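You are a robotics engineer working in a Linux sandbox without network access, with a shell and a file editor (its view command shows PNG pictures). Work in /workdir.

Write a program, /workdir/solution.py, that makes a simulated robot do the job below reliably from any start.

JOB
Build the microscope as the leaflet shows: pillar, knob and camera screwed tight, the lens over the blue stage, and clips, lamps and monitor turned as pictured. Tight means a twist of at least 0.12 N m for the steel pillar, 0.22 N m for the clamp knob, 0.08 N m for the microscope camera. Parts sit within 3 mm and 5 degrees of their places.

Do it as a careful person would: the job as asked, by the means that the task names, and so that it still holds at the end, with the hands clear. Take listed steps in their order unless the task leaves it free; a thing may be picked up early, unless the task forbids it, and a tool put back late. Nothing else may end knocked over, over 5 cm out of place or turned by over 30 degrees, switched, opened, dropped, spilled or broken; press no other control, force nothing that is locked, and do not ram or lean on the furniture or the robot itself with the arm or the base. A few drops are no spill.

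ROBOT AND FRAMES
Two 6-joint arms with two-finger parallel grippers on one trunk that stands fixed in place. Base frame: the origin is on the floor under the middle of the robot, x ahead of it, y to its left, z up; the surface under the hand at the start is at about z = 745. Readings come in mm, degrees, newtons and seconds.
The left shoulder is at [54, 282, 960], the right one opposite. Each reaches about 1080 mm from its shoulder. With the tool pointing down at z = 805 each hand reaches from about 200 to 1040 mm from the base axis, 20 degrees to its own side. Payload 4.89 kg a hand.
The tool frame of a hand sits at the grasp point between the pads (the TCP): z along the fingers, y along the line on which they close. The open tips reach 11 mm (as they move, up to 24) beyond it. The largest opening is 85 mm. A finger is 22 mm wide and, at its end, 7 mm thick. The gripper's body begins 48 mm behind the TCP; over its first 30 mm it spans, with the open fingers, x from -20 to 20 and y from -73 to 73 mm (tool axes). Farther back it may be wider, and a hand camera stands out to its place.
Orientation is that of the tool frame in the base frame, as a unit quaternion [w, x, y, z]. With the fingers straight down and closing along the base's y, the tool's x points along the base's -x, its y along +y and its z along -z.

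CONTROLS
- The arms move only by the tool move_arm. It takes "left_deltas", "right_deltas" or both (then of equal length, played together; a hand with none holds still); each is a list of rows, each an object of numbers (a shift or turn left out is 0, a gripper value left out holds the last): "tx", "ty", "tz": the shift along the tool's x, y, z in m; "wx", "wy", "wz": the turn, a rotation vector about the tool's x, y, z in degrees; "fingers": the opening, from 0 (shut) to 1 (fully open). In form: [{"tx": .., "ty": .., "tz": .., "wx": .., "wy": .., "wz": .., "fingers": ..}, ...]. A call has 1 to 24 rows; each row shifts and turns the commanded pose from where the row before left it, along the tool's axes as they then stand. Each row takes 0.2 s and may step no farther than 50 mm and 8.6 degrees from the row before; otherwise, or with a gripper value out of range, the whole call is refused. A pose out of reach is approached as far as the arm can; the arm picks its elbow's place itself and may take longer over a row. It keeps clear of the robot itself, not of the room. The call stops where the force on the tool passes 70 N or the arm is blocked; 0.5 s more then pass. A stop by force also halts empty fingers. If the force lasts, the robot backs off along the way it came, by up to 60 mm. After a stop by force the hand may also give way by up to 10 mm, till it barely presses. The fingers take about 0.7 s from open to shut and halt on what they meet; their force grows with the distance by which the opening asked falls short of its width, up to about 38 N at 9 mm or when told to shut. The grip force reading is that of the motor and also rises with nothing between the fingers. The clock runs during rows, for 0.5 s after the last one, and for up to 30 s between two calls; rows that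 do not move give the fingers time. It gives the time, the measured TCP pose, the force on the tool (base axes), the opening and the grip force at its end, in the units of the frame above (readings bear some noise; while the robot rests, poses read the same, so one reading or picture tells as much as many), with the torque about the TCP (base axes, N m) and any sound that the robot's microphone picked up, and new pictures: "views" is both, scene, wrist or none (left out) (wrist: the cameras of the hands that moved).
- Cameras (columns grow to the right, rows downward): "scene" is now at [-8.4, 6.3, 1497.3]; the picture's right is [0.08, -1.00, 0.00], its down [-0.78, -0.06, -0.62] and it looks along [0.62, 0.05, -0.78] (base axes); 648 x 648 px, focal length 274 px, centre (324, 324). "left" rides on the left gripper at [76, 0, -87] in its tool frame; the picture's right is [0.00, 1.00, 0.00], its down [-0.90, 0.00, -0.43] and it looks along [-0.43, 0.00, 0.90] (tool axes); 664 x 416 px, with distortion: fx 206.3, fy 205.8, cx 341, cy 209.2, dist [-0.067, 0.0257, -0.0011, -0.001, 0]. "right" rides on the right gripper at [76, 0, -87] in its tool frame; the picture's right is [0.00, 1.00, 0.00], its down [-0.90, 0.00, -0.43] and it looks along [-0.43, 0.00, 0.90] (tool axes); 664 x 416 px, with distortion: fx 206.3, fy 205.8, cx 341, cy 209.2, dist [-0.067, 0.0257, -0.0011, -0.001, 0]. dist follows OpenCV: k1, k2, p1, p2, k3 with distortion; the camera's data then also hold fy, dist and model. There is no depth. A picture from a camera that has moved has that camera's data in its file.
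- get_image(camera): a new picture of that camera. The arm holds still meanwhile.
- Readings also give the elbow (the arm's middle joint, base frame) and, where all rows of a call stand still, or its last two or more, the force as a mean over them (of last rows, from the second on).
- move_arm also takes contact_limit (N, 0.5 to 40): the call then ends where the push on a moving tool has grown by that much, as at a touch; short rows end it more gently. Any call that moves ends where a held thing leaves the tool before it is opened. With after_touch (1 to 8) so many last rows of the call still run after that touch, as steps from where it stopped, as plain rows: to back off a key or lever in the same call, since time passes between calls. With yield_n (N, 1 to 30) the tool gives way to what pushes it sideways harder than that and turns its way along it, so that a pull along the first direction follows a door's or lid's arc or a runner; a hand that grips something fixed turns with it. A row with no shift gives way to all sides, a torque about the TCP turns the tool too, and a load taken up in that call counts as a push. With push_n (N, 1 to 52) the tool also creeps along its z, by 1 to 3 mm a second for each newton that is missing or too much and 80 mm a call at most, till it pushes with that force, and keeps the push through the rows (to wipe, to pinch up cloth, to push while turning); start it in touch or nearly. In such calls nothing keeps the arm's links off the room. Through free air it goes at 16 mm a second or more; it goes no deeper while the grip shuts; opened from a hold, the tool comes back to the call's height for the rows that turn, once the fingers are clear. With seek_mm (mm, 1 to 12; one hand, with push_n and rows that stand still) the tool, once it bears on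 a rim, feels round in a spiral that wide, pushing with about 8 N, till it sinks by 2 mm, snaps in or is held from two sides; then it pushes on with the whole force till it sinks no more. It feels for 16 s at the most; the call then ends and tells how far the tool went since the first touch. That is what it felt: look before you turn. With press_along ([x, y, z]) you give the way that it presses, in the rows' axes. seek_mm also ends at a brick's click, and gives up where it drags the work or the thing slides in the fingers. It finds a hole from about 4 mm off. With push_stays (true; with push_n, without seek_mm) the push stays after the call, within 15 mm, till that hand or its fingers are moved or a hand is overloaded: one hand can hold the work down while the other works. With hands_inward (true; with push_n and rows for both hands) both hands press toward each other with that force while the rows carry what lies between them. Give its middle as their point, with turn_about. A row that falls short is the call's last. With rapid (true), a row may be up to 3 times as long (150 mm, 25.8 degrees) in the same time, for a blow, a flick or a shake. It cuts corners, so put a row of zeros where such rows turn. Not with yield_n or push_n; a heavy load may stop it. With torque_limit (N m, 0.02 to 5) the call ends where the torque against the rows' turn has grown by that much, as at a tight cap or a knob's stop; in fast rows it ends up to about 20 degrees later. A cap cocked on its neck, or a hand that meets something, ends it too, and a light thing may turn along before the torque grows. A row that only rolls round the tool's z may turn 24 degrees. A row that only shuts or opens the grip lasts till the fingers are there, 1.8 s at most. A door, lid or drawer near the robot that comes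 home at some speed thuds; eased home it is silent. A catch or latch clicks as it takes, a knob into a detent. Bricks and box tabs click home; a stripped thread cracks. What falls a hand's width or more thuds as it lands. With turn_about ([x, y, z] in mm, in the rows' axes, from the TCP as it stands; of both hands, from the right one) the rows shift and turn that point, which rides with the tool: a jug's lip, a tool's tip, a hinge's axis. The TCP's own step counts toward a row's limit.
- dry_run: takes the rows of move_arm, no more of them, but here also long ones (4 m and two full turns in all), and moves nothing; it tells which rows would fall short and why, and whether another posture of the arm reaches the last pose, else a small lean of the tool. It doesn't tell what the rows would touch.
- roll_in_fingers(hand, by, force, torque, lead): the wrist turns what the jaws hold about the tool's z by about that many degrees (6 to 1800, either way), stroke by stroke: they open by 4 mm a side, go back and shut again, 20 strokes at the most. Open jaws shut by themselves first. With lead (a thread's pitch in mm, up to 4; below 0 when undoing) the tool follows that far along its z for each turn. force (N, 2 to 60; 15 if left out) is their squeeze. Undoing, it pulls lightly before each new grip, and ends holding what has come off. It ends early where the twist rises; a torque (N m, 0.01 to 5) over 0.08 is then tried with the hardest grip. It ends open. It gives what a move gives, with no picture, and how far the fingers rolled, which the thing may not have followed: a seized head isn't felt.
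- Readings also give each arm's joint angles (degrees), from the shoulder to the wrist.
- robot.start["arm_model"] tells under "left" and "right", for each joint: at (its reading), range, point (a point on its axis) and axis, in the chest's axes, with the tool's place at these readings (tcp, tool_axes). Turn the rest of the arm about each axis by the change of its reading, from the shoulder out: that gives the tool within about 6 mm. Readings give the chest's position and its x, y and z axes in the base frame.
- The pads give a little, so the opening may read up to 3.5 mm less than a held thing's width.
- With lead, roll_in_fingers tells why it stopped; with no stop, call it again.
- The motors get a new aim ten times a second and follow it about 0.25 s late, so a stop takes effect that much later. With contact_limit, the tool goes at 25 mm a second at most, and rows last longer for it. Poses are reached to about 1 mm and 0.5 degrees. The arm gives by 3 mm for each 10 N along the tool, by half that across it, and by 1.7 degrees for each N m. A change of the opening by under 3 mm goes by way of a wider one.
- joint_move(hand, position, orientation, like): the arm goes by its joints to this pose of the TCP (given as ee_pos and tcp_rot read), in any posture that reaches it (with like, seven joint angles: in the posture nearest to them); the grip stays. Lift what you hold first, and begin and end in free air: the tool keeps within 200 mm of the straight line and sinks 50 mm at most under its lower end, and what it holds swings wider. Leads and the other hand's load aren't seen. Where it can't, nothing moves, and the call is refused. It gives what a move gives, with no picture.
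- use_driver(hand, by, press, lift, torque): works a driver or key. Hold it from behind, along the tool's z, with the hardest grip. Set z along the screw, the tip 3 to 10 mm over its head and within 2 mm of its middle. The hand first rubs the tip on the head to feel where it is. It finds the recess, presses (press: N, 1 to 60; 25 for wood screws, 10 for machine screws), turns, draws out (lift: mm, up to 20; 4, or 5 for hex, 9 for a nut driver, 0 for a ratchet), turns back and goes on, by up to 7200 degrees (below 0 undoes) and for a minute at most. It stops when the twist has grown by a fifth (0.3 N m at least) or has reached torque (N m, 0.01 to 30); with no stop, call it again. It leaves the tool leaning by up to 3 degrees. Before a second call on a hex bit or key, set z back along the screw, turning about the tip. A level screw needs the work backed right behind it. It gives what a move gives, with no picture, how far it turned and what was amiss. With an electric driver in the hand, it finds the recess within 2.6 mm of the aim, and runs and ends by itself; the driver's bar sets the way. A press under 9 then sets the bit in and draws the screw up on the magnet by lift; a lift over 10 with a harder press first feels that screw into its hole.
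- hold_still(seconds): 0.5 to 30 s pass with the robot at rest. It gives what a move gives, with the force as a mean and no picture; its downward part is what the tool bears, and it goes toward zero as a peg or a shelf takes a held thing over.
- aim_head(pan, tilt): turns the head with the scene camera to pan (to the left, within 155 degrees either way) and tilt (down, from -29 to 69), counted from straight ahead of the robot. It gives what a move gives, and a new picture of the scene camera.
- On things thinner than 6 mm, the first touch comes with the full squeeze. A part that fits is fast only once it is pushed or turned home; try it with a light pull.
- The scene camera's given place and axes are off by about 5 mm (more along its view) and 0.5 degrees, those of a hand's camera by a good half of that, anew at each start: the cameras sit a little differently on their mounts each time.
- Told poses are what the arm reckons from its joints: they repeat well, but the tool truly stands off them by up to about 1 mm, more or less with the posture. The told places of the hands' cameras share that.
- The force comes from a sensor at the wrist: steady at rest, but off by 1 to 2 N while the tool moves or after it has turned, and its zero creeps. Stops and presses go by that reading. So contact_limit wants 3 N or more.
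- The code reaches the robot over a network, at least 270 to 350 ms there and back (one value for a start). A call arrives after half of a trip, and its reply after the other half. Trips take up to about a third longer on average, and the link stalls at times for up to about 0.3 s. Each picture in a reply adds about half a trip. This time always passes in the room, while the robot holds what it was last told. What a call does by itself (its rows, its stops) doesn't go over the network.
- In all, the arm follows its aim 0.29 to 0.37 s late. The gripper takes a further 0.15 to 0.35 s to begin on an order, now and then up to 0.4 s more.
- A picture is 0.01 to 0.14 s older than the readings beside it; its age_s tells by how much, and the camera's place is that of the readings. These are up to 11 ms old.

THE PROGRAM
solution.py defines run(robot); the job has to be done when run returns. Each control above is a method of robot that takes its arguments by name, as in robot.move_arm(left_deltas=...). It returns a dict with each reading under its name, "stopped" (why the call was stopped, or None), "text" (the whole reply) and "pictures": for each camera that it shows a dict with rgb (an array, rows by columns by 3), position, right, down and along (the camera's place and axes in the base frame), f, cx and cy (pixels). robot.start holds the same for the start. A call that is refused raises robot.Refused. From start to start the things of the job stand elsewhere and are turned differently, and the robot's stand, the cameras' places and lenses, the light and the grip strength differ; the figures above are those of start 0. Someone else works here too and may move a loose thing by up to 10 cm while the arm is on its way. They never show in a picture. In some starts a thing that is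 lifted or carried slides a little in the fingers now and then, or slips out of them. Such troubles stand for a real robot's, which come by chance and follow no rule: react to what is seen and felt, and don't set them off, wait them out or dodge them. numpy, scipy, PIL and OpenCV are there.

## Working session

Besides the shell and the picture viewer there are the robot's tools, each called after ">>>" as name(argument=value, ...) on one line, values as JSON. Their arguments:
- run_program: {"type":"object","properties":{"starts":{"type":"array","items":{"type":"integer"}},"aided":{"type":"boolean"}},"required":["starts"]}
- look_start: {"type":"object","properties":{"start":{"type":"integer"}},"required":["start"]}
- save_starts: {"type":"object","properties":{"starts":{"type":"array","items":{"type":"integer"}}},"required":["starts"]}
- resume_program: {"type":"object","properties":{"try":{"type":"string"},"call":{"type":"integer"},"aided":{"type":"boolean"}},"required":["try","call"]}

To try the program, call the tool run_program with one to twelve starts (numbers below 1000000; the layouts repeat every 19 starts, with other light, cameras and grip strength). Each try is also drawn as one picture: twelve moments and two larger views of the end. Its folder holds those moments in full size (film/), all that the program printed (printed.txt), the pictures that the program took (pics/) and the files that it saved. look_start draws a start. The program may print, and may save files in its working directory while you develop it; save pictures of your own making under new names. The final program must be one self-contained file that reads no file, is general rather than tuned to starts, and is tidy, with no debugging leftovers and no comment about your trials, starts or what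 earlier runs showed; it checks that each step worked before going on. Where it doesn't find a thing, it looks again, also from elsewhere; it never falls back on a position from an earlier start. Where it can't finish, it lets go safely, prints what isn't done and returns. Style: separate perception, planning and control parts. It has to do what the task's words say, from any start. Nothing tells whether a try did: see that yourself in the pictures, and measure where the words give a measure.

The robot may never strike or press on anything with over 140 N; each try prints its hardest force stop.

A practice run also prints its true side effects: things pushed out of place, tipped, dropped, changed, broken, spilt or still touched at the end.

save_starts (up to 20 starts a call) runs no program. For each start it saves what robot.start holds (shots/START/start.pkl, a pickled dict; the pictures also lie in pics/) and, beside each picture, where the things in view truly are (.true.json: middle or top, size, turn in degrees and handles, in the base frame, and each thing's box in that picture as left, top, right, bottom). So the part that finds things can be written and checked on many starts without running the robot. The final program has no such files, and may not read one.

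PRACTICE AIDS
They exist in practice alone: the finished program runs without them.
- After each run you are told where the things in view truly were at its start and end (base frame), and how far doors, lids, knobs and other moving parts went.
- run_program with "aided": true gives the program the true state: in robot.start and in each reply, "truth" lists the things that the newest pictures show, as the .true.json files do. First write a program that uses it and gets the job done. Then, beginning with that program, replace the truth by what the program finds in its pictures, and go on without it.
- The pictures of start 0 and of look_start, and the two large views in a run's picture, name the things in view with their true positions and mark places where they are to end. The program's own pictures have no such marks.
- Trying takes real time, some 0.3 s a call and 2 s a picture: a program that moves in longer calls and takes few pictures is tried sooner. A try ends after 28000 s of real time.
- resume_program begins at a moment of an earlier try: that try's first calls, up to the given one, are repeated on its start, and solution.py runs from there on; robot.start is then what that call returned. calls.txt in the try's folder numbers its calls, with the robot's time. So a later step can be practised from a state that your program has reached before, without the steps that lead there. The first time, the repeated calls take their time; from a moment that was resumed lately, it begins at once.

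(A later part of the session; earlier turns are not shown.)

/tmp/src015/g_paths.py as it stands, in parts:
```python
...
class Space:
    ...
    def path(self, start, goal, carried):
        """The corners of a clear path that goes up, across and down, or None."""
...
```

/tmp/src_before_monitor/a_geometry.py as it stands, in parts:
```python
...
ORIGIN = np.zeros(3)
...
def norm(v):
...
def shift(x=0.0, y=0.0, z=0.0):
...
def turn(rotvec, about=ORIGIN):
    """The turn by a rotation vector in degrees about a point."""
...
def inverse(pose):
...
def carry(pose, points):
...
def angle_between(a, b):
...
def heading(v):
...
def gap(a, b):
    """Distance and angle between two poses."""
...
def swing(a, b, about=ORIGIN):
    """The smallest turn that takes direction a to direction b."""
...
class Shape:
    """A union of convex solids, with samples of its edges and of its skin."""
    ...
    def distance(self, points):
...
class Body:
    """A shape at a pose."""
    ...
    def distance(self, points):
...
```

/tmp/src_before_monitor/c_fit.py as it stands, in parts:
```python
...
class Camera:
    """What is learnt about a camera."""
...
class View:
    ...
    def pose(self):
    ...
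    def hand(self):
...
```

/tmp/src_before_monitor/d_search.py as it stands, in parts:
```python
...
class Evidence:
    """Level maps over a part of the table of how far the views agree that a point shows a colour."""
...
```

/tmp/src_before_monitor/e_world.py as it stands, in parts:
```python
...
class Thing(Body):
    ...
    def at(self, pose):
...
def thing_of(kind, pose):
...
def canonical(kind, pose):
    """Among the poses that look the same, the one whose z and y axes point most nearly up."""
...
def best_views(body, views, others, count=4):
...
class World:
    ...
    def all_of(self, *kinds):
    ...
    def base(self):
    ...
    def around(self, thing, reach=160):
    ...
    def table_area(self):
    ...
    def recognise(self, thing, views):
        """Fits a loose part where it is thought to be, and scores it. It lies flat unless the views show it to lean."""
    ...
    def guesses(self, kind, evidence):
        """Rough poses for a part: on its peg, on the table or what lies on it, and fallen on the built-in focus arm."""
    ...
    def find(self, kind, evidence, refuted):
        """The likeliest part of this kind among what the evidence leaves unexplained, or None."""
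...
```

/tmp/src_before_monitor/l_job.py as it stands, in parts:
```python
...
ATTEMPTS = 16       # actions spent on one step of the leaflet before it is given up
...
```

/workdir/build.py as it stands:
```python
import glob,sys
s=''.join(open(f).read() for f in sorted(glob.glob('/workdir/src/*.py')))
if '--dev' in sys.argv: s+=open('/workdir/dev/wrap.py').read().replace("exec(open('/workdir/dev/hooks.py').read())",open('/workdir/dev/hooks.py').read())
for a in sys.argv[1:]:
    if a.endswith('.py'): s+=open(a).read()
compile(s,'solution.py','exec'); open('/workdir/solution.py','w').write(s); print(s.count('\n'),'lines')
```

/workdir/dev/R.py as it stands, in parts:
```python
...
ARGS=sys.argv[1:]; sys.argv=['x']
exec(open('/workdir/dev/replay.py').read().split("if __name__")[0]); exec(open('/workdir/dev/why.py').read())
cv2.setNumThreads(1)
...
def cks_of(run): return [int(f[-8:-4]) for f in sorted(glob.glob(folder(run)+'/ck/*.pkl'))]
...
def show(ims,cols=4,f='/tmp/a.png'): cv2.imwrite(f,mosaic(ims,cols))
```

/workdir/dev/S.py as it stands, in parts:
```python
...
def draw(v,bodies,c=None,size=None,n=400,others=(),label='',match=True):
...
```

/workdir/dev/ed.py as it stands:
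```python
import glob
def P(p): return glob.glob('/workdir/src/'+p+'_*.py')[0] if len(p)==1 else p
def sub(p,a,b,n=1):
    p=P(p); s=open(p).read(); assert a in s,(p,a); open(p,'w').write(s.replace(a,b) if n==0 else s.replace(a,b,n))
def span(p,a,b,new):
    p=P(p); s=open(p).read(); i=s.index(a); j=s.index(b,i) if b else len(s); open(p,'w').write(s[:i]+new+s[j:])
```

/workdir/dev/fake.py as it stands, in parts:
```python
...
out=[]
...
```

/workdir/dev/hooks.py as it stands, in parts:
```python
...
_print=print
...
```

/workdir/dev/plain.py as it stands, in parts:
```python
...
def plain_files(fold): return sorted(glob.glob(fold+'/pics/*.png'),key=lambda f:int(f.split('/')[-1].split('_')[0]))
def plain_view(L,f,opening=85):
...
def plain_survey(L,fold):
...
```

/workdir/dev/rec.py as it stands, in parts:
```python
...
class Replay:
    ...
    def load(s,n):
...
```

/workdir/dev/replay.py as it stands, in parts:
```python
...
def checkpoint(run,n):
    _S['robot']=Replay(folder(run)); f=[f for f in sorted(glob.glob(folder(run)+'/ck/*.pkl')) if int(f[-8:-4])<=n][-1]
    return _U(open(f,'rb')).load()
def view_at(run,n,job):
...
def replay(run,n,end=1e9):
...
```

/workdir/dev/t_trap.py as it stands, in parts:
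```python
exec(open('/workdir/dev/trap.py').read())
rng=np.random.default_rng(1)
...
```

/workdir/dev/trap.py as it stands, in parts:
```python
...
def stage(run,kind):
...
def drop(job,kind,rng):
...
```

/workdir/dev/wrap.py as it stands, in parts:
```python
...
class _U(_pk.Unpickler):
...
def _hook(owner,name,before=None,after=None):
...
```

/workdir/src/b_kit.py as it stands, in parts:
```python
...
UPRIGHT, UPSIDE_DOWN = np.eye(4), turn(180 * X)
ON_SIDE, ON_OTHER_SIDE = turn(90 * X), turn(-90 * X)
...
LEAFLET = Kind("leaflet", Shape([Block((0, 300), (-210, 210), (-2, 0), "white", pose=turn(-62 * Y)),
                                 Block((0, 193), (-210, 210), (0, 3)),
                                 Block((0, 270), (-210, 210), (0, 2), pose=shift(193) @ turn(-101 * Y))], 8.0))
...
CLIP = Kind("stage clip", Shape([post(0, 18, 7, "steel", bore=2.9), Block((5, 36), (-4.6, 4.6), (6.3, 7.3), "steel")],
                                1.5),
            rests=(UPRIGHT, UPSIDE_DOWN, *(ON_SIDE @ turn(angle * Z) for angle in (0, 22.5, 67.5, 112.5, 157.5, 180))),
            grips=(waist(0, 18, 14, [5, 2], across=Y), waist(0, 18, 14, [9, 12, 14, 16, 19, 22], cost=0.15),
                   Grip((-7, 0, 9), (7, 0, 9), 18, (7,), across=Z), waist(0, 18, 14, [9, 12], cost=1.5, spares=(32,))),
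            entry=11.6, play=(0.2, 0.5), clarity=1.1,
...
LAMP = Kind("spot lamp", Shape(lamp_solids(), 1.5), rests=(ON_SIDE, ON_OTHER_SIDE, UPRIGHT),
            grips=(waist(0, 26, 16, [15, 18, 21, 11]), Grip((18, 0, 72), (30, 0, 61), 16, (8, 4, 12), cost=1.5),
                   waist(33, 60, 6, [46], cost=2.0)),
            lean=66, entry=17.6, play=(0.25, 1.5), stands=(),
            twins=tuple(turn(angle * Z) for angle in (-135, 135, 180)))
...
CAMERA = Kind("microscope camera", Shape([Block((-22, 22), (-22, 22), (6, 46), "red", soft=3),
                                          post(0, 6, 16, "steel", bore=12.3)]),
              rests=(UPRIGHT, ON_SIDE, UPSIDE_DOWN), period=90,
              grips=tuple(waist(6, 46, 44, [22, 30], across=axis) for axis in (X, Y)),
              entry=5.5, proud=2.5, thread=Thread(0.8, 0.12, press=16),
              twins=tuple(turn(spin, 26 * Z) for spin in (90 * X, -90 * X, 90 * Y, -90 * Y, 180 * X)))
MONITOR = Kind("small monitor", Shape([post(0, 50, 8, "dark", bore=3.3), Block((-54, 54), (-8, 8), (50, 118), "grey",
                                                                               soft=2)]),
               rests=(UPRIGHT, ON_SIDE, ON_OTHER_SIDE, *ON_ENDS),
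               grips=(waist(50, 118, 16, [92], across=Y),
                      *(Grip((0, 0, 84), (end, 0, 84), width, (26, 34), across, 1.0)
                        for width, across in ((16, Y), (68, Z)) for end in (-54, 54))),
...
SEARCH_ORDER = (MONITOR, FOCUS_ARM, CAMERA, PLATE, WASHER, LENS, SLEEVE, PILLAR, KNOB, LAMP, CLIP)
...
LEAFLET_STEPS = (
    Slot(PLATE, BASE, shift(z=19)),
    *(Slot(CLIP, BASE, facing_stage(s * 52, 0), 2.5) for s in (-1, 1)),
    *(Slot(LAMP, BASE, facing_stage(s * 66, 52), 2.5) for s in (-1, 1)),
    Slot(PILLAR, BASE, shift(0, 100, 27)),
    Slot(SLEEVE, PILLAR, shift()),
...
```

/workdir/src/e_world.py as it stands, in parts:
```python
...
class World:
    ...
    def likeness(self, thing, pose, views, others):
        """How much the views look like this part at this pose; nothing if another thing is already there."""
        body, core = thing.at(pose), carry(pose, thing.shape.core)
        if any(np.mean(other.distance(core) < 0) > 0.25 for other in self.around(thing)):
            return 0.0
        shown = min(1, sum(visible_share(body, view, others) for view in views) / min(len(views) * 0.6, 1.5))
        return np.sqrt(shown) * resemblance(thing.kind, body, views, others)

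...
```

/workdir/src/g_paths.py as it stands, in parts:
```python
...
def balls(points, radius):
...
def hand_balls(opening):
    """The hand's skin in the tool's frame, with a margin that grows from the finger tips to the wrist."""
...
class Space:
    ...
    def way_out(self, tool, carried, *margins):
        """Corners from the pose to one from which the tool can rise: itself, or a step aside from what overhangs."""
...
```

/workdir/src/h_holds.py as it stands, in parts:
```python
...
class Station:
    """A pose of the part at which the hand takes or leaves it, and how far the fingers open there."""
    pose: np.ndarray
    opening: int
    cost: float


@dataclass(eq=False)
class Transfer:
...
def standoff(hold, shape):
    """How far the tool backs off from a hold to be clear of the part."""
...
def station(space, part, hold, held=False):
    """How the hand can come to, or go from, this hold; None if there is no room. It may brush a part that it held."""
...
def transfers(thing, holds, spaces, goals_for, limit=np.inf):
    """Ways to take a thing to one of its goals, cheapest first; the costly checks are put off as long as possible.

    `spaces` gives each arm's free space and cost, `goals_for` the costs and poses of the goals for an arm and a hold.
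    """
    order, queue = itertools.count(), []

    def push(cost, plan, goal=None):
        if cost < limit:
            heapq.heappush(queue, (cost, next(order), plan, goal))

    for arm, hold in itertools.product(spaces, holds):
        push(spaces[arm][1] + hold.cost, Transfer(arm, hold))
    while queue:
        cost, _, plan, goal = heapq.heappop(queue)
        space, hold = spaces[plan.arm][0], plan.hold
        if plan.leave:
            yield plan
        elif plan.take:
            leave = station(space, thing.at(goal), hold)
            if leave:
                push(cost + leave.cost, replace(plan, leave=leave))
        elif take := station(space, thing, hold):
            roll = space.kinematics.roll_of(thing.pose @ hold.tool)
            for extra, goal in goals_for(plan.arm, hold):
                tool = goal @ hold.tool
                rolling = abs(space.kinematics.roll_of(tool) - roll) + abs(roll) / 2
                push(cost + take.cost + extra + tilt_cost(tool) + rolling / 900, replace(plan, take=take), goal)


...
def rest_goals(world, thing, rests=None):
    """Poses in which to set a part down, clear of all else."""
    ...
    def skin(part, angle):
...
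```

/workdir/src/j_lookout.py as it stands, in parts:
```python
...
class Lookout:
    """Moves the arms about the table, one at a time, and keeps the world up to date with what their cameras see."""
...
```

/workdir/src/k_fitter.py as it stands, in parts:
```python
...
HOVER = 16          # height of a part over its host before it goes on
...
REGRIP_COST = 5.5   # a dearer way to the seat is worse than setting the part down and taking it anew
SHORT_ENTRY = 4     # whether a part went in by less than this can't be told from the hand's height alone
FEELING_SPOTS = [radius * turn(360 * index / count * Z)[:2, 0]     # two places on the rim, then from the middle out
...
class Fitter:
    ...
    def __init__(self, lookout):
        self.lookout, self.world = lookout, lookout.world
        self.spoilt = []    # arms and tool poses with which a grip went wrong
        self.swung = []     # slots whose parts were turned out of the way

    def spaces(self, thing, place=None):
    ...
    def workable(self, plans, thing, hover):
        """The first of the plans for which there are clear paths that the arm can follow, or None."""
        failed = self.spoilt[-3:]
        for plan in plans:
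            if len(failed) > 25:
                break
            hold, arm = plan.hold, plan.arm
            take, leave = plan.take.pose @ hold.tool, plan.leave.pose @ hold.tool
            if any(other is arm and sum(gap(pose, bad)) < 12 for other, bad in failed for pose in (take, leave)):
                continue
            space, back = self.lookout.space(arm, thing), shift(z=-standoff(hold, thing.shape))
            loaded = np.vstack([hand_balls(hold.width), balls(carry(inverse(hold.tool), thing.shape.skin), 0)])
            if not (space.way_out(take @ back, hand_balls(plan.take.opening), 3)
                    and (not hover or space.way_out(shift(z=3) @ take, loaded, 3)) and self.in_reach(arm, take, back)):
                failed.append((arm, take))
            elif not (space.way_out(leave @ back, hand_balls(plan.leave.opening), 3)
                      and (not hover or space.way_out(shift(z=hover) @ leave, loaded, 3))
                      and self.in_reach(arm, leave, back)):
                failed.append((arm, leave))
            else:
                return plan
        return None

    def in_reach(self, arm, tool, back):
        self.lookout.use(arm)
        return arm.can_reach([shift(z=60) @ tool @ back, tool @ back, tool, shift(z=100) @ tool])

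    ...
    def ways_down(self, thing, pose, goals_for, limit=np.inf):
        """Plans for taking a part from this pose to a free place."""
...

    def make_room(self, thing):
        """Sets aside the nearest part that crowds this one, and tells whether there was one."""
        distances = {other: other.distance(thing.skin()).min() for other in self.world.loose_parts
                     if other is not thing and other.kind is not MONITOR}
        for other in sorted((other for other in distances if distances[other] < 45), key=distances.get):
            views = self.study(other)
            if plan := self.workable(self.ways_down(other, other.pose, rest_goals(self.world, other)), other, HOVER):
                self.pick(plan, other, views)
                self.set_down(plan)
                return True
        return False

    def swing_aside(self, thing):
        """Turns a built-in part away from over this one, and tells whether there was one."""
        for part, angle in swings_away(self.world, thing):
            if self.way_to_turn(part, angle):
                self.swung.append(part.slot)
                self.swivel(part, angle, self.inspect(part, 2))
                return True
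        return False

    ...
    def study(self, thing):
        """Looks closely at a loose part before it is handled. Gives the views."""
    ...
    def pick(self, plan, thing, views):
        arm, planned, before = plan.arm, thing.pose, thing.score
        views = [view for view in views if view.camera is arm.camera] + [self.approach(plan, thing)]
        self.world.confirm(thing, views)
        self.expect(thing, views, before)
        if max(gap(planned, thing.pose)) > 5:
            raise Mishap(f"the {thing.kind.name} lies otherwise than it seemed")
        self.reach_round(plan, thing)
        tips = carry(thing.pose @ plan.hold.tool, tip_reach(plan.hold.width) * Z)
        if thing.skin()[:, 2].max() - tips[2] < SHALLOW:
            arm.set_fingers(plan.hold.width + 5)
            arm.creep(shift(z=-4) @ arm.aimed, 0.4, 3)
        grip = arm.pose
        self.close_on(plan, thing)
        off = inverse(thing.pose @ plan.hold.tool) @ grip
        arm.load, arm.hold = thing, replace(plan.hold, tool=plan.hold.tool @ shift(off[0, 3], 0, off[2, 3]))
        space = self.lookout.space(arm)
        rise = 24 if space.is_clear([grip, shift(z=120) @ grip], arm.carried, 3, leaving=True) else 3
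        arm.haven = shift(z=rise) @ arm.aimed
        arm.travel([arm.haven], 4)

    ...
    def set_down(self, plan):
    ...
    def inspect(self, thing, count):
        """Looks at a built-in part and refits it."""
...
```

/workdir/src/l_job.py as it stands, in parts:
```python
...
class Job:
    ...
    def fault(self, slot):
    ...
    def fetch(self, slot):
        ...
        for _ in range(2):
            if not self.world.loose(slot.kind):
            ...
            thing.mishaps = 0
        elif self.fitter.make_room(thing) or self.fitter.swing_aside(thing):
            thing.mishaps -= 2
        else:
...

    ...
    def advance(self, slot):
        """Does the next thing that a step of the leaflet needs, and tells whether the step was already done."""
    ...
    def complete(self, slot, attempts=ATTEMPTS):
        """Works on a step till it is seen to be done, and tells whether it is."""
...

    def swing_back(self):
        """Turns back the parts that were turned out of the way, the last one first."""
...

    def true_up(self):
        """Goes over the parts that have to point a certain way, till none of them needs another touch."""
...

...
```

```bash
cd /workdir && export OMP_NUM_THREADS=1 && cat > /tmp/t2.py <<'EOF'
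exec(open('/workdir/dev/R.py').read())
from scipy.spatial import ConvexHull
rng=np.random.default_rng(0)
for kind in SEARCH_ORDER:
    sh=kind.shape; P=rng.uniform(sh.low,sh.high,(60000,3)); com=P[sh.distance(P)<0].mean(0)
    pts=Shape(sh.solids,1.0).skin; V=pts[ConvexHull(pts).vertices]-com
    U=rng.normal(size=(400,3)); U/=np.linalg.norm(U,axis=1)[:,None]
    H=lambda U:-(U@V.T).min(1)
    h=H(U)
    for it in range(900):
        N=U+rng.normal(size=U.shape)*(0.025 if it<700 else 0.005); N/=np.linalg.norm(N,axis=1)[:,None]; g=H(N); m=g<h; U[m]=N[m]; h[m]=g[m]
    groups=[]
    for u,hh in zip(U,h):
        u=canonical(kind,swing(u,Z,ORIGIN))[2,:3]
        for g in groups:
            if angle_between(g[0],u)<9: g[1]+=1; break
        else: groups.append([u,1,hh])
    _print(kind.name,com.round(1))
    for u,n,hh in sorted(groups,key=lambda g:-g[1])[:12]:
        _print('    up',np.array2string(u,precision=2),'%d%%'%(n/4),'h%.0f'%hh,'off nearest rest %.0f'%min(angle_between(u,r[2,:3]) for r in kind.rests))
EOF
timeout 550 python3 /tmp/t2.py
```

```text
small monitor [ 0.3 -0.  78.7]
    up [-0.  1. -0.] 46% h8 off nearest rest 0
    up [ 0. -1.  0.] 41% h8 off nearest rest 0
    up [ 0. -0. -1.] 5% h39 off nearest rest 90
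    up [-1.  0. -0.] 3% h54 off nearest rest 0
    up [1. 0. 0.] 1% h54 off nearest rest 0
    up [-0.74 -0.    0.68] 1% h59 off nearest rest 43
    up [ 0.74 -0.    0.68] 1% h59 off nearest rest 43
    up [-0.  0.  1.] 0% h79 off nearest rest 0
focus arm [  5.3 -43.1  14.1]
    up [0. 0. 1.] 37% h14 off nearest rest 0
    up [-0.05  0.15 -0.99] 36% h22 off nearest rest 4
    up [ 1. -0. -0.] 16% h31 off nearest rest 0
    up [-0.85  0.53 -0.  ] 5% h51 off nearest rest 84
    up [-0.14 -0.99 -0.  ] 3% h62 off nearest rest 90
    up [ 0.93  0.01 -0.36] 0% h32 off nearest rest 21
    up [-0.23  0.19 -0.95] 0% h27 off nearest rest 13
microscope camera [ 0.  -0.  24.5]
    up [-0.  1.  0.] 61% h22 off nearest rest 0
    up [-0.  0. -1.] 15% h22 off nearest rest 0
    up [0. 0. 1.] 13% h24 off nearest rest 0
    up [-0.    0.71  0.71] 9% h29 off nearest rest 45
stage plate [-0.   0.   2.9]
    up [0. 0. 1.] 90% h3 off nearest rest 0
    up [0. 1. 0.] 10% h28 off nearest rest 0
brass washer [-0.1  0.   1.5]
    up [-0.  0.  1.] 88% h2 off nearest rest 0
    up [0. 1. 0.] 11% h17 off nearest rest 0
zoom lens [-0.  -0.  45.7]
    up [-0.    1.    0.09] 94% h21 off nearest rest 0
    up [-0.  0.  1.] 4% h46 off nearest rest 0
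    up [ 0. -0. -1.] 1% h46 off nearest rest 0
spacer sleeve [ 0.   0.  44.9]
    up [0. 1. 0.] 92% h15 off nearest rest 0
    up [0. 0. 1.] 7% h45 off nearest rest 0
steel pillar [ 0.   0.  66.4]
    up [-0.  1. -0.] 99% h10 off nearest rest 0
    up [ 0. -0.  1.] 0% h66 off nearest rest 0
clamp knob [-0.  -0.  10.8]
    up [-0.  1.  0.] 38% h17 off nearest rest 0
    up [0. 0. 1.] 34% h11 off nearest rest 0
    up [ 0. -0. -1.] 28% h8 off nearest rest 0
spot lamp [ 8.1  0.  37.6]
    up [-0. -1. -0.] 43% h8 off nearest rest 0
    up [-0.  1. -0.] 41% h8 off nearest rest 0
    up [-0.93 -0.    0.38] 3% h14 off nearest rest 68
    up [-0.9  -0.23  0.37] 3% h14 off nearest rest 68
    up [-0.9   0.21  0.37] 2% h14 off nearest rest 68
    up [-0.8  -0.49  0.34] 1% h14 off nearest rest 61
    up [-0.2  -0.97  0.09] 1% h10 off nearest rest 13
    up [-0.81  0.47  0.35] 0% h14 off nearest rest 62
    up [-0.49  0.85  0.22] 0% h12 off nearest rest 32
    up [-0.37 -0.91  0.17] 0% h11 off nearest rest 24
    up [-0.17  0.98  0.08] 0% h10 off nearest rest 11
    up [-0.68  0.67  0.3 ] 0% h13 off nearest rest 48
stage clip [1.9 0.  8.9]
    up [-0.07 -1.    0.  ] 29% h7 off nearest rest 4
    up [-0.07  1.   -0.  ] 28% h7 off nearest rest 4
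    up [ 0.  0. -1.] 18% h9 off nearest rest 0
    up [ 0. -0.  1.] 16% h9 off nearest rest 0
    up [0.96 0.28 0.  ] 2% h9 off nearest rest 6
    up [ 0.96 -0.28 -0.  ] 2% h9 off nearest rest 6
    up [ 1. -0.  0.] 1% h9 off nearest rest 22
    up [ 0.52  0.85 -0.  ] 0% h8 off nearest rest 9
    up [ 0.1   0.99 -0.  ] 0% h7 off nearest rest 6
    up [ 0.36 -0.93 -0.  ] 0% h8 off nearest rest 2
    up [ 0.55 -0.84 -0.  ] 0% h8 off nearest rest 11
    up [ 0.11 -0.99 -0.  ] 0% h7 off nearest rest 6
```

```bash
cd /workdir && export OMP_NUM_THREADS=1 && python3 - <<'EOF'
import sys; sys.path.insert(0,'/workdir/dev')
from ed import *
sub('b','rests=(UPRIGHT, ON_SIDE, UPSIDE_DOWN), period=90,','rests=(UPRIGHT, turn(45 * X), ON_SIDE, UPSIDE_DOWN), period=90,')
EOF
sed -n '/^class Shape/,/^class Body/p' src/a_*.py
cat > /tmp/t1.py <<'EOF'
exec(open('/workdir/dev/R.py').read()); exec(open('/workdir/dev/plain.py').read())
_say=lambda *a:0
job=checkpoint('25_116',cks_of('25_116')[0]); L=job.lookout
for a in L.arms: a.camera=Camera()
fold='/workdir/runs/035_start144'; plain_survey(L,fold); W=L.world
W.things=[t for t in W.things if not t.kind.grips]
lf=W.all_of(LEAFLET)[0]; _print('leaflet',lf.pose[:3,3],heading(lf.pose[:3,0]))
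def vs(a,b): return [plain_view(L,f,52) for f in plain_files(fold) if a<=int(f.split('/')[-1].split('_')[0])<=b]
ims=[]
for a,b in ((902,906),(911,927),(933,945),(949,963),(969,978),(983,999),(1132,1143)):
    V=vs(a,b)
    ev=Evidence(V,*W.table_area(),2.5,[Body(t.shape.fittings,t.pose) if t in W.floors else t for t in W.things])
    th=W.find(CAMERA,ev,[])
    if th:
        loc=carry(inverse(lf.pose@lf.shape.solids[0].pose),carry(th.pose,th.shape.core))
        _print(a,b,th.middle,round(th.score,2),th.pose[2,:3],'behind sheet',np.mean(loc[:,2]<0),loc.mean(0)); ims+=[draw(v,[th]) for v in best_views(th,V,())[:2]]
    else: _print(a,b,None)
show(ims,4)
EOF
python3 /tmp/t1.py
```

```text
class Shape:
    """A union of convex solids, with samples of its edges and of its skin."""

    def __init__(self, solids, spacing=2.0):
        self.solids, self.spacing = solids, spacing
        planes = [solid.planes() for solid in solids]
        most = max(len(normals) for normals, _ in planes)
        self.normals = np.array([np.resize(n, (most, 3)) for n, _ in planes], np.float32)
        self.offsets = np.array([np.resize((n * p).sum(1), most) for n, p in planes], np.float32)
        self.edges = np.vstack([solid.edges(spacing) for solid in solids])
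        self.skins = [solid.skin(2 * spacing) for solid in solids]
        self.skin = np.vstack(self.skins)
        self.core = np.vstack([(skin + skin.mean(0))[::3] / 2 for skin in self.skins])
        self.low, self.high = self.skin.min(0), self.skin.max(0)
        self.middle = (self.low + self.high) / 2
        self.reach = np.linalg.norm(self.skin - self.middle, axis=1).max()

    def half_of(self, points):
        """For each point 0 or 1: at which end of the shape's longest side it lies."""
        axis = np.argmax(self.high - self.low)
        return (points[:, axis] > self.edges[:, axis].mean()).astype(int)

    @cached_property
    def slab(self):
        return Shape(self.solids[:1], self.spacing)

    @cached_property
    def fittings(self):
        return Shape(self.solids[1:], self.spacing)

    def heights(self, points):
        """How far each point lies outside each plane: solids by planes by points."""
        return self.normals @ np.asarray(points, np.float32).T - self.offsets[:, :, None]

    def distance(self, points):
        return self.heights(points).max(1).min(0)

    def hides(self, points, eye, margin=-0.25):
        """Whether the shape, grown by the margin, lies between each point and the eye."""
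        near, far = self.heights(points) - margin, self.heights(eye[None]) - margin
        slope = near - far
        slope[np.abs(slope) < 1e-6] = 1e-6
        crossing = near / slope
        enter = np.where(slope > 0, crossing, 0).max(1)
        leave = np.where(slope < 0, crossing, 1).min(1)
        return (np.maximum(enter, 0) < np.minimum(leave, 1)).any(0)

    def outline(self, eye):
        """Points and tangents of all edges as they lie for this eye, hidden ones included."""
        points, tangents, radii, facing = np.split(self.edges, [3, 6, 7], axis=1)
        sight = eye - points
        sight -= tangents * (sight * tangents).sum(1, keepdims=True)
        lean = np.minimum(radii / np.maximum(np.linalg.norm(sight, axis=1, keepdims=True), 1e-6), 1)
        sight = unit(sight)
        out = sight * lean + np.cross(tangents, sight) * np.sqrt(1 - lean ** 2)
        real = (radii[:, 0] == 0) | (lean[:, 0] < 0.9) & ((out * facing).sum(1) >= 0.69 * (facing ** 2).sum(1))
        return (points + radii * out)[real], tangents[real]


@dataclass(eq=False)
class Body:
leaflet [724.9 -24.7 745.9] 0.5701346990391029
902 906 [ 554.5 -263.7  781.8] 0.65 [0.  0.7 0.7] behind sheet 0.0 [-199.5 -237.3  170.2]
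911 927 [ 554.5 -263.9  782.2] 0.61 [0.  0.7 0.7] behind sheet 0.0 [-199.1 -237.4  170.3]
933 945 [ 554.9 -263.8  782.5] 0.54 [-0.   0.7  0.7] behind sheet 0.0 [-198.7 -237.4  170.1]
949 963 None
969 978 [ 554.5 -264.   782.1] 0.61 [-0.   0.7  0.7] behind sheet 0.0 [-199.2 -237.6  170.2]
983 999 None
1132 1143 [ 554.3 -263.7  781.7] 0.64 [-0.   0.7  0.7] behind sheet 0.0 [-199.7 -237.3  170.2]
```

```bash
cd /workdir && export OMP_NUM_THREADS=1 && cat > /tmp/t1.py <<'EOF'
exec(open('/workdir/dev/R.py').read()); exec(open('/workdir/dev/plain.py').read())
_say=lambda *a:0
job=checkpoint('25_116',cks_of('25_116')[0]); L=job.lookout
for a in L.arms: a.camera=Camera()
fold='/workdir/runs/035_start144'; plain_survey(L,fold); W=L.world
W.things=[t for t in W.things if not t.kind.grips]
lf=W.all_of(LEAFLET)[0]
def vs(a,b): return [plain_view(L,f,52) for f in plain_files(fold) if a<=int(f.split('/')[-1].split('_')[0])<=b]
for a,b in ((902,945),(911,978),(927,987),(983,999)):
    V=vs(a,b)
    ev=Evidence(V,*W.table_area(),2.5,[Body(t.shape.fittings,t.pose) if t in W.floors else t for t in W.things])
    for pose in W.guesses(CAMERA,ev):
        th=W.recognise(thing_of(CAMERA,pose),V)
        loc=carry(inverse(lf.pose@lf.shape.solids[0].pose),carry(th.pose,th.shape.core))
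        if norm(th.middle-(554,-264,782))>40: _print(a,b,th.middle,round(th.score,2),'behind sheet',round(np.mean(loc[:,2]<0),2),loc.mean(0))
for v in vs(983,1014): _print(v.hand.pose[:3,3])
EOF
timeout 500 python3 /tmp/t1.py
```

```text
902 945 [ 755.  -215.9  767. ] 0.12 behind sheet 0.99 [-118.2 -191.7  -14. ]
902 945 [ 767.1 -222.8  782.1] 0.11 behind sheet 1.0 [ -99.2 -198.7  -17.5]
902 945 [738.3 118.6 760.2] 0.37 behind sheet 0.68 [-130.8  143.2   -5.4]
902 945 [ 742.4 -216.   767.1] 0.09 behind sheet 0.61 [-124.  -191.6   -2.8]
902 945 [728.3 147.5 780.8] 0.3 behind sheet 0.08 [-117.   172.3   13. ]
902 945 [ 791.  -221.5  767. ] 0.09 behind sheet 1.0 [-101.3 -197.6  -45.7]
902 945 [732.5 157.7 764.9] 0.34 behind sheet 0.45 [-129.   182.4    1.7]
902 945 [736.   91.6 762.1] 0.25 behind sheet 0.59 [-130.1  116.2   -2.1]
902 945 [608.6 -49.9 786.1] 0.08 behind sheet 0.0 [-169.2  -24.1  122.5]
911 978 [747.3 112.9 767. ] 0.14 behind sheet 0.89 [-120.3  137.1  -10.1]
911 978 [ 751.3 -215.   767. ] 0.1 behind sheet 0.91 [-119.9 -190.7  -10.8]
911 978 [748.2 114.2 772.6] 0.15 behind sheet 0.79 [-115.1  138.7   -8.2]
911 978 [734.3 -37.9 767. ] 0.12 behind sheet 0.44 [-127.2  -13.3    2.9]
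911 978 [ 741.6 -214.   767.1] 0.1 behind sheet 0.57 [-124.4 -189.7   -2.1]
911 978 [738.4 -21.4 768.6] 0.26 behind sheet 0.55 [-123.8    3.2   -0.2]
911 978 [ 761.3 -217.5  767. ] 0.1 behind sheet 1.0 [-115.2 -193.4  -19.6]
911 978 [ 761.1 -222.3  767. ] 0.12 behind sheet 1.0 [-115.4 -198.1  -19.3]
911 978 [ 791.3 -221.4  767.1] 0.08 behind sheet 1.0 [-101.1 -197.6  -46. ]
911 978 [736.9 -61.6 767. ] 0.11 behind sheet 0.49 [-126.1  -36.9    0.8]
927 987 [748.1 114.8 767. ] 0.12 behind sheet 0.85 [-120.   139.4  -10.6]
927 987 [751.8 114.9 764.4] 0.18 behind sheet 0.99 [-120.6  139.4  -15.5]
927 987 [ 752.2 -216.   767. ] 0.12 behind sheet 0.94 [-119.5 -191.7  -11.5]
927 987 [ 752.7 -216.   756.5] 0.22 behind sheet 1.0 [-128.7 -191.4  -17. ]
927 987 [ 766.9 -216.9  787.6] 0.12 behind sheet 1.0 [ -94.4 -192.8  -14.9]
927 987 [736.4 -38.6 767. ] 0.12 behind sheet 0.47 [-126.2  -13.9    1. ]
927 987 [740.6 -26.2 765.6] 0.15 behind sheet 0.65 [-125.4   -1.6   -3.5]
927 987 [612.4 -45.2 785.9] 0.09 behind sheet 0.0 [-167.5  -19.4  119. ]
927 987 [ 793.6 -218.2  767. ] 0.06 behind sheet 1.0 [-100.1 -194.4  -48.1]
927 987 [733.8 -61.7 787. ] 0.16 behind sheet 0.08 [-109.9  -37.    12.9]
983 999 [732.5  39.7 774.1] 0.13 behind sheet 0.27 [-121.5   64.3    7.2]
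983 999 [732.4  47.2 767. ] 0.09 behind sheet 0.41 [-127.7   71.9    3.9]
983 999 [734.8  96.5 767. ] 0.09 behind sheet 0.47 [-126.3  121.1    1.3]
983 999 [739.5  22.3 767.3] 0.19 behind sheet 0.58 [-123.9   46.9   -2.5]
983 999 [735.5 107.9 768.1] 0.12 behind sheet 0.47 [-125.   132.5    1.1]
983 999 [738.    2.2 767. ] 0.13 behind sheet 0.55 [-125.2   26.8   -0.8]
983 999 [444.1 -94.1 785.9] 0.12 behind sheet 0.0 [-247.   -66.3  268.4]
983 999 [ 426.2 -108.8  767. ] 0.08 behind sheet 0.0 [-272.1  -80.9  275.4]
983 999 [614.5 -64.2 785.9] 0.06 behind sheet 0.0 [-166.6  -38.4  117.3]
983 999 [603.4 -75.1 785.9] 0.07 behind sheet 0.0 [-171.9  -49.3  127.2]
983 999 [565.4  31.3 785.8] 0.1 behind sheet 0.0 [-189.4   57.4  159.9]
[739.9 148.  870.5]
[740.7 148.6 911.8]
[473.3 385.6 985.3]
[703.  386.3 986. ]
[703.9 126.2 985.9]
[473.4 126.3 986.2]
[ 473.  -394.   985.4]
[ 702.2 -395.   984.7]
[ 703.2 -134.2  984.5]
[ 473.1 -133.4  985.9]
```

```bash
cd /workdir && export OMP_NUM_THREADS=1 && cat > dev/t_trap2.py <<'EOF'
exec(open('/workdir/dev/trap.py').read())
run,seed,count=ARGS[0],int(ARGS[1]),int(ARGS[2]); rng=np.random.default_rng(seed)
_hook(Fitter,'swivel',lambda f,t,a,*x:out.append('['+t.kind.name.split()[-1]+']'))
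class Stop(Exception): pass
def lose(*a,**k): raise Stop()
Lookout.lose=lose
for kind in [k for k in SEARCH_ORDER if k.name.split()[-1] in ARGS[3:]]:
    job,slot,n=stage(run,kind)
    for i in range(count):
        job=checkpoint(run,n); th=drop(job,kind,rng); th.score=0.99; at=carry(inverse(job.world.base.pose),th.middle); out.clear(); t0=time.time(); r=False
        try:
            for k in range(ATTEMPTS):
                try: r=job.advance(slot)
                except Mishap as e: out.append('!')
                if r: break
        except Stop: pass
        left=[s.kind.name for s in LEAFLET_STEPS[:LEAFLET_STEPS.index(slot)] if job.fault(s)]
        _print('ok ' if r else 'BAD',kind.name,at.round(),k,left,' '.join(o for o in out if o not in('-','ROOM'))[:170],'%.0fs'%(time.time()-t0),flush=True)
EOF
grep -n "complete" dev/wrap.py dev/hooks.py | cut -c1-220; mkdir -p /tmp/w/ck && cd /tmp/w && timeout 550 python3 /workdir/dev/t_trap2.py 25_116 1 14 washer
```

```text
dev/hooks.py:28:_hook(Job,'complete',lambda j,s,*a:setattr(j,'_n',getattr(j,'_n',0)+1))Traceback (most recent call last):
  File "/workdir/dev/t_trap2.py", line 13, in <module>
    try: r=job.advance(slot)
           ~~~~~~~~~~~^^^^^^
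  File "wrap.py", line 35, in g
  File "/workdir/src/l_job.py", line 97, in advance
    if self.fitter.swung:
       ^^^^^^^^^^^^^^^^^
AttributeError: 'Fitter' object has no attribute 'swung'
```

```bash
cd /workdir && export OMP_NUM_THREADS=1 && python3 - <<'EOF'
import sys; sys.path.insert(0,'/workdir/dev')
from ed import *
sub('e','''        """How much the views look like this part at this pose; nothing if another thing is already there."""
        body, core = thing.at(pose), carry(pose, thing.shape.core)
        if any(np.mean(other.distance(core) < 0) > 0.25 for other in self.around(thing)):
            return 0.0
''','''        """How much the views look like this part at this pose; nothing if the leaflet or another thing is there."""
        body, core = thing.at(pose), carry(pose, thing.shape.core)
        if any(np.mean(other.distance(core) < 0) > 0.25 * (other.kind is not LEAFLET) for other in self.around(thing)):
            return 0.0
''')
sub('/workdir/dev/replay.py',"    return _U(open(f,'rb')).load()","    job=_U(open(f,'rb')).load(); job.fitter.__dict__.setdefault('swung',[]); return job")
EOF
cat dev/wrap.py | cut -c1-230 | sed -n 20,70p; sed -n 24,34p dev/hooks.py | cut -c1-200; cd /tmp/w && (timeout 500 python3 /workdir/dev/t_trap2.py 25_116 1 14 washer > /tmp/o1.txt 2>&1 & timeout 500 python3 /workdir/dev/t_trap2.py 26_124 2 8 knob camera > /tmp/o2.txt 2>&1; wait); cat /tmp/o1.txt /tmp/o2.txt
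```

```text
def _say(*a): print('%4d'%(_S['robot'].n-1),' '*_S['depth'],*a,flush=True)
def _d(a,b,axes=None):
    axes=shift(*a[:3,3]) if axes is None else axes
    m=inverse(axes)@b@inverse(a)@axes; return str(np.r_[m[:3,3],rotvec_of(m)]).replace('  ',' ').replace('  ',' ')
def _tr(th):
    T=[t for t in getattr(_S['robot'],'truth',[]) if t['name'].endswith(th.kind.name)]
    s=' %s sc%.2f tilt%.0f'%(th.kind.name,th.score,angle_between(th.pose[:3,2],Z))
    if not T: return s+' at %s'%th.middle
    t=min(T,key=lambda t:norm(th.middle-t['centre']))
    return s+' err%s truetilt%s'%(th.middle-t['centre'],t['tilt'])+(' dyaw%.1f'%wrap(heading(th.pose[:3,0])-t['yaw'],th.kind.period) if th.kind.period and t['tilt']<30 else '')
def _hook(owner,name,before=None,after=None):
    f=globals()[name] if owner is None else getattr(owner,name,None)
    if f is None: return
    def g(*a,**k):
        m=before(*a,**k) if before else None
        r=f(*a,**k)
        if after: after(m,r,*a,**k)
        return r
    if owner is None: globals()[name]=g
    else: setattr(owner,name,g)
def _ck(job,slot,*a):
    if not isinstance(_S['robot'],Recorder): return
    _os.makedirs('ck',exist_ok=True); _P(open('ck/%04d.pkl'%(_S['robot'].n-1),'wb')).dump(job)
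exec(open('/workdir/dev/hooks.py').read())
def _resume(robot,path):
    job=_U(open(path,'rb')).load(); job.lookout.wake=lambda: job.lookout.__dict__.pop('wake')
    order=list(work_order())[job._n-1:]; globals()['work_order']=lambda: order; job._n-=1; job.do(); return job
_run=run
def run(robot):
    _S['robot']=robot=Recorder(robot); t0=_tm.time(); cv2.setNumThreads(1)
    try:
        if robot.start['clock']>1:
            path=open('/workdir/dev/resume.txt').read().strip()
            if path.endswith('.py'): exec(open(path).read(),dict(globals(),robot=robot))
            else: robot.n=int(path[-8:-4])+1; _resume(robot,path)
        else: _run(robot)
    except Exception: print(_tb.format_exc()[-1500:])
    import resource
    print('END calls %d pictures %d real %.0f cpu %.0f mem %d'%(robot.n,robot.pics,_tm.time()-t0,_tm.process_time(),resource.getrusage(0).ru_maxrss/1000))
_hook(Arm,'creep',lambda a,*x:a.force,lambda m,r,a,g,*x:None if r else _say('  touch %.1f short'%gap(a.pose,g)[0],a.force-m))
_hook(Arm,'seek',lambda a,*x:a.pose,lambda m,r,a,*x:_say('  SEEK',(a.pose-m)[:3,3]))
_hook(Arm,'roll',lambda a,*x:a.pose,lambda m,r,a,*x:_say('roll',r,_S['robot'].last.get('fingers rolled'),(a.pose-m)[:3,3]))
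_hook(Arm,'press_and_twist',lambda a,f:a.torque[2],lambda m,r,a,f:_say('twist %.2f push %.0f'%(r-m,f)))
_hook(Job,'complete',lambda j,s,*a:setattr(j,'_n',getattr(j,'_n',0)+1))
_hook(Lookout,'survey',lambda l:_say('SURVEY'))
_hook(Fitter,'unload',lambda *a:_say('UNLOAD'))
_hook(Fitter,'make_room',lambda *a:_say('MAKE ROOM'))
_seen=[]
def _events(m,r,arm,*a):
    T=getattr(_S['robot'],'truth',[])
ok  brass washer [-33. -39.  20.] 2 [] r0/0.8 r25/3.7 DOWN0 r0/0.8 8s
ok  brass washer [42. 46. 21.] 7 [] r0/0.8 r0/0.8 r0/0.8 r0/0.8 r0/0.8 r0/0.8 r0/0.8 r0/0.8 r0/0.8 r0/0.8 r0/0.8 r0/0.8 l0/0.8 r0/0.8 r0/1.3 r0/0.8 l0/0.8 l0/0.8 ! r0/0.8 r0/0.8 r0/0.8 r0/0.8 r0/0.8 r0/0.8  354s
ok  brass washer [ 14. -21.  26.] 2 [] r0/0.8 r30/2.2 DOWN30 r0/0.8 8s
ok  brass washer [ 1. 27. 27.] 2 [] r0/0.8 r0/0.8 r0/0.8 r55/4.9 DOWN0 r0/0.8 8s
ok  brass washer [-53.  86.  21.] 2 [] l0/0.8 l40/4.7 DOWN0 l0/0.8 5s
ok  brass washer [ 43. -34.  20.] 2 [] r0/0.8 r25/3.7 DOWN0 r0/0.8 5s
ok  brass washer [-46. -55.  20.] 1 [] l0/0.9 1s
ok  brass washer [54. 97. 21.] 2 [] r0/0.8 r40/4.0 DOWN0 r0/0.8 6s
ok  brass washer [-34. -69.  20.] 1 [] r0/0.8 1s
ok  brass washer [ 70. -41.  20.] 1 [] r0/0.8 1s
ok  brass washer [49. 98. 21.] 2 [] r0/0.8 r40/4.7 DOWN0 r0/0.8 6s
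BAD brass washer [-38.  76.  21.] 7 ['spot lamp', 'focus arm'] ! ! ! l0/0.1 [arm] T90 l0/0.1 ! l30/0.6 [lamp] T-90 l30/0.6 ! 11s
ok  brass washer [ 50. -58.  20.] 1 [] r0/0.8 1s
ok  brass washer [-74. -20.  21.] 1 [] l0/0.8 1s
BAD microscope camera [-34.  55.  42.] 9 ['stage clip', 'spot lamp', 'spot lamp'] r60/0.7 r45/1.0 r60/0.7 l60/0.7 r45/1.0 r45/1.0 l30/1.3 r45/1.0 r60/0.7 l30/1.3 r45/1.0 r45/1.0 r45/1.0 r45/1.0 r45/1.1 l30/1.3 r45/1.0 r45/1.0 l45/1.0 r45/1.0 r45/1.0 l6 169s
ok  microscope camera [-49. -36.  41.] 4 [] l45/1.0 l135/1.0 DOWN90 l45/1.0 DOWN0 l0/0.0 l0/0.0 !oscope camera is tight 6s
ok  microscope camera [-72.  88.  42.] 2 [] l15/0.2 l0/0.0 !oscope camera is tight 2s
ok  microscope camera [-31. -68.  42.] 2 [] l0/0.0 l0/0.0 !oscope camera is tight 2s
ok  microscope camera [-58. -59.  42.] 2 [] l0/0.0 l0/0.0 !oscope camera is tight 2s
ok  microscope camera [-27. -61.  47.] 3 [] r60/0.6 DOWN0 r0/0.0 r0/0.0 !oscope camera is tight 4s
ok  microscope camera [ 41. -58.  42.] 4 [] r60/0.7 r150/0.5 DOWN90 r60/0.7 DOWN0 r0/0.0 l0/0.0 !oscope camera is tight 7s
ok  microscope camera [ 44. -60.  47.] 2 [] r15/0.4 r0/0.0 !oscope camera is tight 2s
ok  clamp knob [-62. -22.  28.] 4 [] l45/1.3 l120/2.0 DOWN90 l45/1.3 DOWN0 l0/0.0 l0/0.0 !p knob is tight at 0.3 25s
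ok  clamp knob [-46.  34.  28.] 7 [] r0/0.0 l0/0.0 l0/0.0 l0/0.0 l0/0.0 r0/0.0 r0/0.0 r0/0.0 r0/0.0 r0/0.0 ! r0/0.0 l0/0.0 l0/0.0 l0/0.0 l0/0.0 r0/0.0 r0/0.0 r0/0.0 r0/0.0 r0/0.0 ! r0/0.0 l0/0.0 l0/0.0 l0/0. 197s
ok  clamp knob [-75. 102.  36.] 3 [] l60/2.0 DOWN0 l0/0.0 l0/0.0 !p knob is tight at 0.3 5s
ok  clamp knob [-57. 114.  36.] 3 [] r60/2.2 DOWN0 r0/0.0 r0/0.0 !p knob is tight at 0.3 5s
```

```bash
cd /workdir && export OMP_NUM_THREADS=1 && cat > /tmp/ed2.py <<'EOF'
import sys; sys.path.insert(0,'/workdir/dev')
from ed import *
sub('h','''    opening: int
    cost: float
''','''    opening: int
    cost: float
    barred: bool = False    # whether it has turned out that no path leads there
''')
sub('h','''        if plan.leave:
            yield plan
        elif plan.take:
            leave = station(space, thing.at(goal), hold)
            if leave:
                push(cost + leave.cost, replace(plan, leave=leave))
''','''        if plan.take and plan.take.barred:
            continue
        if plan.leave:
            yield plan
        elif plan.take:
            if leave := station(space, thing.at(goal), hold):
                push(cost + leave.cost, replace(plan, leave=leave))
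''')
span('k','''        failed = self.spoilt[-3:]''','''    def in_reach(self''','''        failed = self.spoilt[-3:]

        def accessible(arm, hold, stop, height):
            tool, back = stop.pose @ hold.tool, shift(z=-standoff(hold, thing.shape))
            if any(other is arm and sum(gap(tool, bad)) < 12 for other, bad in failed):
                return False
            space = self.lookout.space(arm, thing)
            loaded = np.vstack([hand_balls(hold.width), balls(carry(inverse(hold.tool), thing.shape.skin), 0)])
            if (space.way_out(tool @ back, hand_balls(stop.opening), 3)
                    and (not hover or space.way_out(shift(z=height) @ tool, loaded, 3))
                    and self.in_reach(arm, tool, back)):
                return True
            failed.append((arm, tool))
            return False

        for plan in itertools.takewhile(lambda _: len(failed) <= MOST_DEAD_ENDS, plans):
            plan.take.barred = not accessible(plan.arm, plan.hold, plan.take, 3)
            if not plan.take.barred and accessible(plan.arm, plan.hold, plan.leave, hover):
                return plan
        return None

''')
sub('k','''SHORT_ENTRY = 4 ''','''MOST_DEAD_ENDS = 25  # tool poses found to have no path before the planning is given up
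SHORT_ENTRY = 4 ''')
sub('k','MOST_DEAD_ENDS = 25  #','DEAD_ENDS = 25      #')
sub('k','MOST_DEAD_ENDS','DEAD_ENDS')
sub('k','''        self.swung = []     # slots whose parts were turned out of the way
''','''        self.undone = []    # slots whose parts were turned or taken out of the way
''')
span('k','''    def make_room(self, thing):''','''    def swing_aside(self''','''    def make_room(self, thing, parts):
        """Sets aside the nearest of the parts that crowd this one, and tells whether there was one."""
        distances = {other: other.distance(thing.skin()).min() for other in parts
                     if other is not thing and other.kind is not MONITOR}
        for other in sorted((other for other in distances if distances[other] < 45), key=distances.get):
            views = self.inspect(other, 2) if other.slot else self.study(other)
            if plan := self.workable(self.ways_down(other, other.pose, rest_goals(self.world, other)), other, HOVER):
                self.undone += [other.slot] * bool(other.slot)
                self.pick(plan, other, views)
                self.set_down(plan)
                return True
        return False

''')
sub('k','self.swung.append(part.slot)','self.undone.append(part.slot)')
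sub('k','''        arm.load, arm.hold = thing, replace(plan.hold, tool=plan.hold.tool @ shift(off[0, 3], 0, off[2, 3]))
''','''        arm.load, arm.hold = thing, replace(plan.hold, tool=plan.hold.tool @ shift(off[0, 3], 0, off[2, 3]))
        thing.slot, thing.proven = None, False
''')
sub('l','''        elif self.fitter.make_room(thing) or self.fitter.swing_aside(thing):
''','''        elif (self.fitter.make_room(thing, self.world.loose_parts) or self.fitter.swing_aside(thing)
              or self.fitter.make_room(thing, self.world.all_of(LAMP, CLIP))):
''')
sub('l','''            if self.fitter.swung:
                self.swing_back()
''','''            if self.fitter.undone:
                self.restore()
''')
span('l','''    def swing_back(self):''','''    def true_up(self):''','''    def restore(self):
        """Puts back the parts that were turned or taken out of the way, the last one first."""
        slots, self.fitter.undone = self.fitter.undone, []
        for slot in reversed(slots):
            self.complete(slot)

''')
sub('/workdir/dev/replay.py',"setdefault('swung',[])","setdefault('undone',[])")
sub('/workdir/dev/hooks.py',"_hook(Job,'complete',lambda j,s,*a:setattr(j,'_n',getattr(j,'_n',0)+1))","_hook(Job,'complete',lambda j,s,*a:setattr(j,'_n',getattr(j,'_n',0)+1))\n_hook(Job,'restore',lambda j:(_say('RESTORE'),j._n)[1],lambda n,r,j:setattr(j,'_n',n))\n_hook(Fitter,'swing_aside',lambda *a:_say('SWING ASIDE'))")
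EOF
python3 /tmp/ed2.py; cd /tmp/w && (timeout 540 python3 /workdir/dev/t_trap2.py 25_116 1 22 washer > /tmp/o1.txt 2>&1 & timeout 540 python3 /workdir/dev/t_trap2.py 26_124 2 8 knob camera > /tmp/o2.txt 2>&1; wait); cut -c1-230 /tmp/o1.txt /tmp/o2.txt | grep -v " [12] \[\]"
```

```text
ok  brass washer [42. 46. 21.] 7 [] r0/0.8 l0/0.8 ! r0/0.8 l0/0.8 ! r0/0.8 l0/0.8 ! l0/0.1 [arm] T-170 l0/0.1 r0/0.8 l0/0.8 l0/0.8 r55/5.5 DOWN0 r0/0.8 [arm] T170 l0/5.4 34s
ok  brass washer [-38.  76.  21.] 11 [] ! ! ! l0/0.1 [arm] T90 l0/0.1 ! l30/0.6 [lamp] T-90 l30/0.6 ! l15/0.4 DOWN1 l0/0.8 l25/3.7 DOWN0 l0/0.8 l15/0.4 [arm] T-90 l0/5.4 36s
ok  brass washer [34. 54. 21.] 17 [] r0/0.8 l0/0.8 ! r0/0.8 l0/0.8 ! r0/0.8 l0/0.8 ! l0/0.1 [arm] T-170 l0/0.1 r0/0.8 l0/0.8 ! l30/0.6 [lamp] T130 l30/0.6 ! r15/0.4 [lamp] T70 r15/0.4 ! r15/0.2 DOWN0 ! l15/1 139s
ok  brass washer [-12.  56.  21.] 9 [] ! ! ! r0/0.1 [arm] T140 r0/0.1 ! l45/1.4 [lamp] T-130 l45/1.4 l0/0.8 l55/4.4 DOWN0 l0/0.8 [lamp] T129 l15/0.4 [lamp] T39 l30/0.5 [arm] T-140 l0/5.4 28s
ok  microscope camera [-34.  55.  42.] 15 [] r60/0.7 r60/0.7 l60/0.7 r45/1.0 r60/0.9 r45/1.1 r60/0.8 r45/1.0 ! r60/0.7 r60/0.7 l60/0.7 r45/1.0 r60/0.9 r45/1.1 r60/0.8 r45/1.0 ! r60/0.7 r60/0.7 l60/0.7 r45/1.0 r60/0. 106s
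ok  microscope camera [-49. -36.  41.] 4 [] l45/1.0 l135/1.0 DOWN90 l45/1.0 DOWN0 l0/0.0 l0/0.0 !oscope camera is tight 5s
ok  microscope camera [-27. -61.  47.] 3 [] r60/0.6 DOWN0 r0/0.0 r0/0.0 !oscope camera is tight 2s
ok  microscope camera [ 41. -58.  42.] 4 [] r60/0.7 r150/0.5 DOWN90 r60/0.7 DOWN0 r0/0.0 l0/0.0 !oscope camera is tight 6s
ok  clamp knob [-62. -22.  28.] 4 [] l45/1.3 l120/2.0 DOWN90 l45/1.3 DOWN0 l0/0.0 l0/0.0 !p knob is tight at 0.3 18s
ok  clamp knob [-46.  34.  28.] 7 [] r0/0.0 l0/0.0 l0/0.0 r0/0.0 l45/1.3 ! r0/0.0 l0/0.0 l0/0.0 r0/0.0 l45/1.3 ! r0/0.0 l0/0.0 l0/0.0 r0/0.0 l45/1.3 ! l0/5.4 [arm] T100 l0/5.4 l15/0.3 [arm] T-100 l0/5.4 l0/0 92s
ok  clamp knob [-75. 102.  36.] 3 [] l60/2.0 DOWN0 l0/0.0 l0/0.0 !p knob is tight at 0.3 4s
ok  clamp knob [-57. 114.  36.] 3 [] r60/2.2 DOWN0 r0/0.0 r0/0.0 !p knob is tight at 0.3 4s
ok  clamp knob [-38.  52.  28.] 11 [] r60/0.9 r60/1.8 r60/0.9 r30/1.4 l45/1.3 l45/1.5 l45/2.5 ! r60/0.9 r60/1.8 r60/0.9 r30/1.4 l45/1.3 l45/1.5 l45/2.5 ! r60/0.9 r60/1.8 r60/0.9 r30/1.4 l45/1.3 l45/1.5 l45/2. 201s
```

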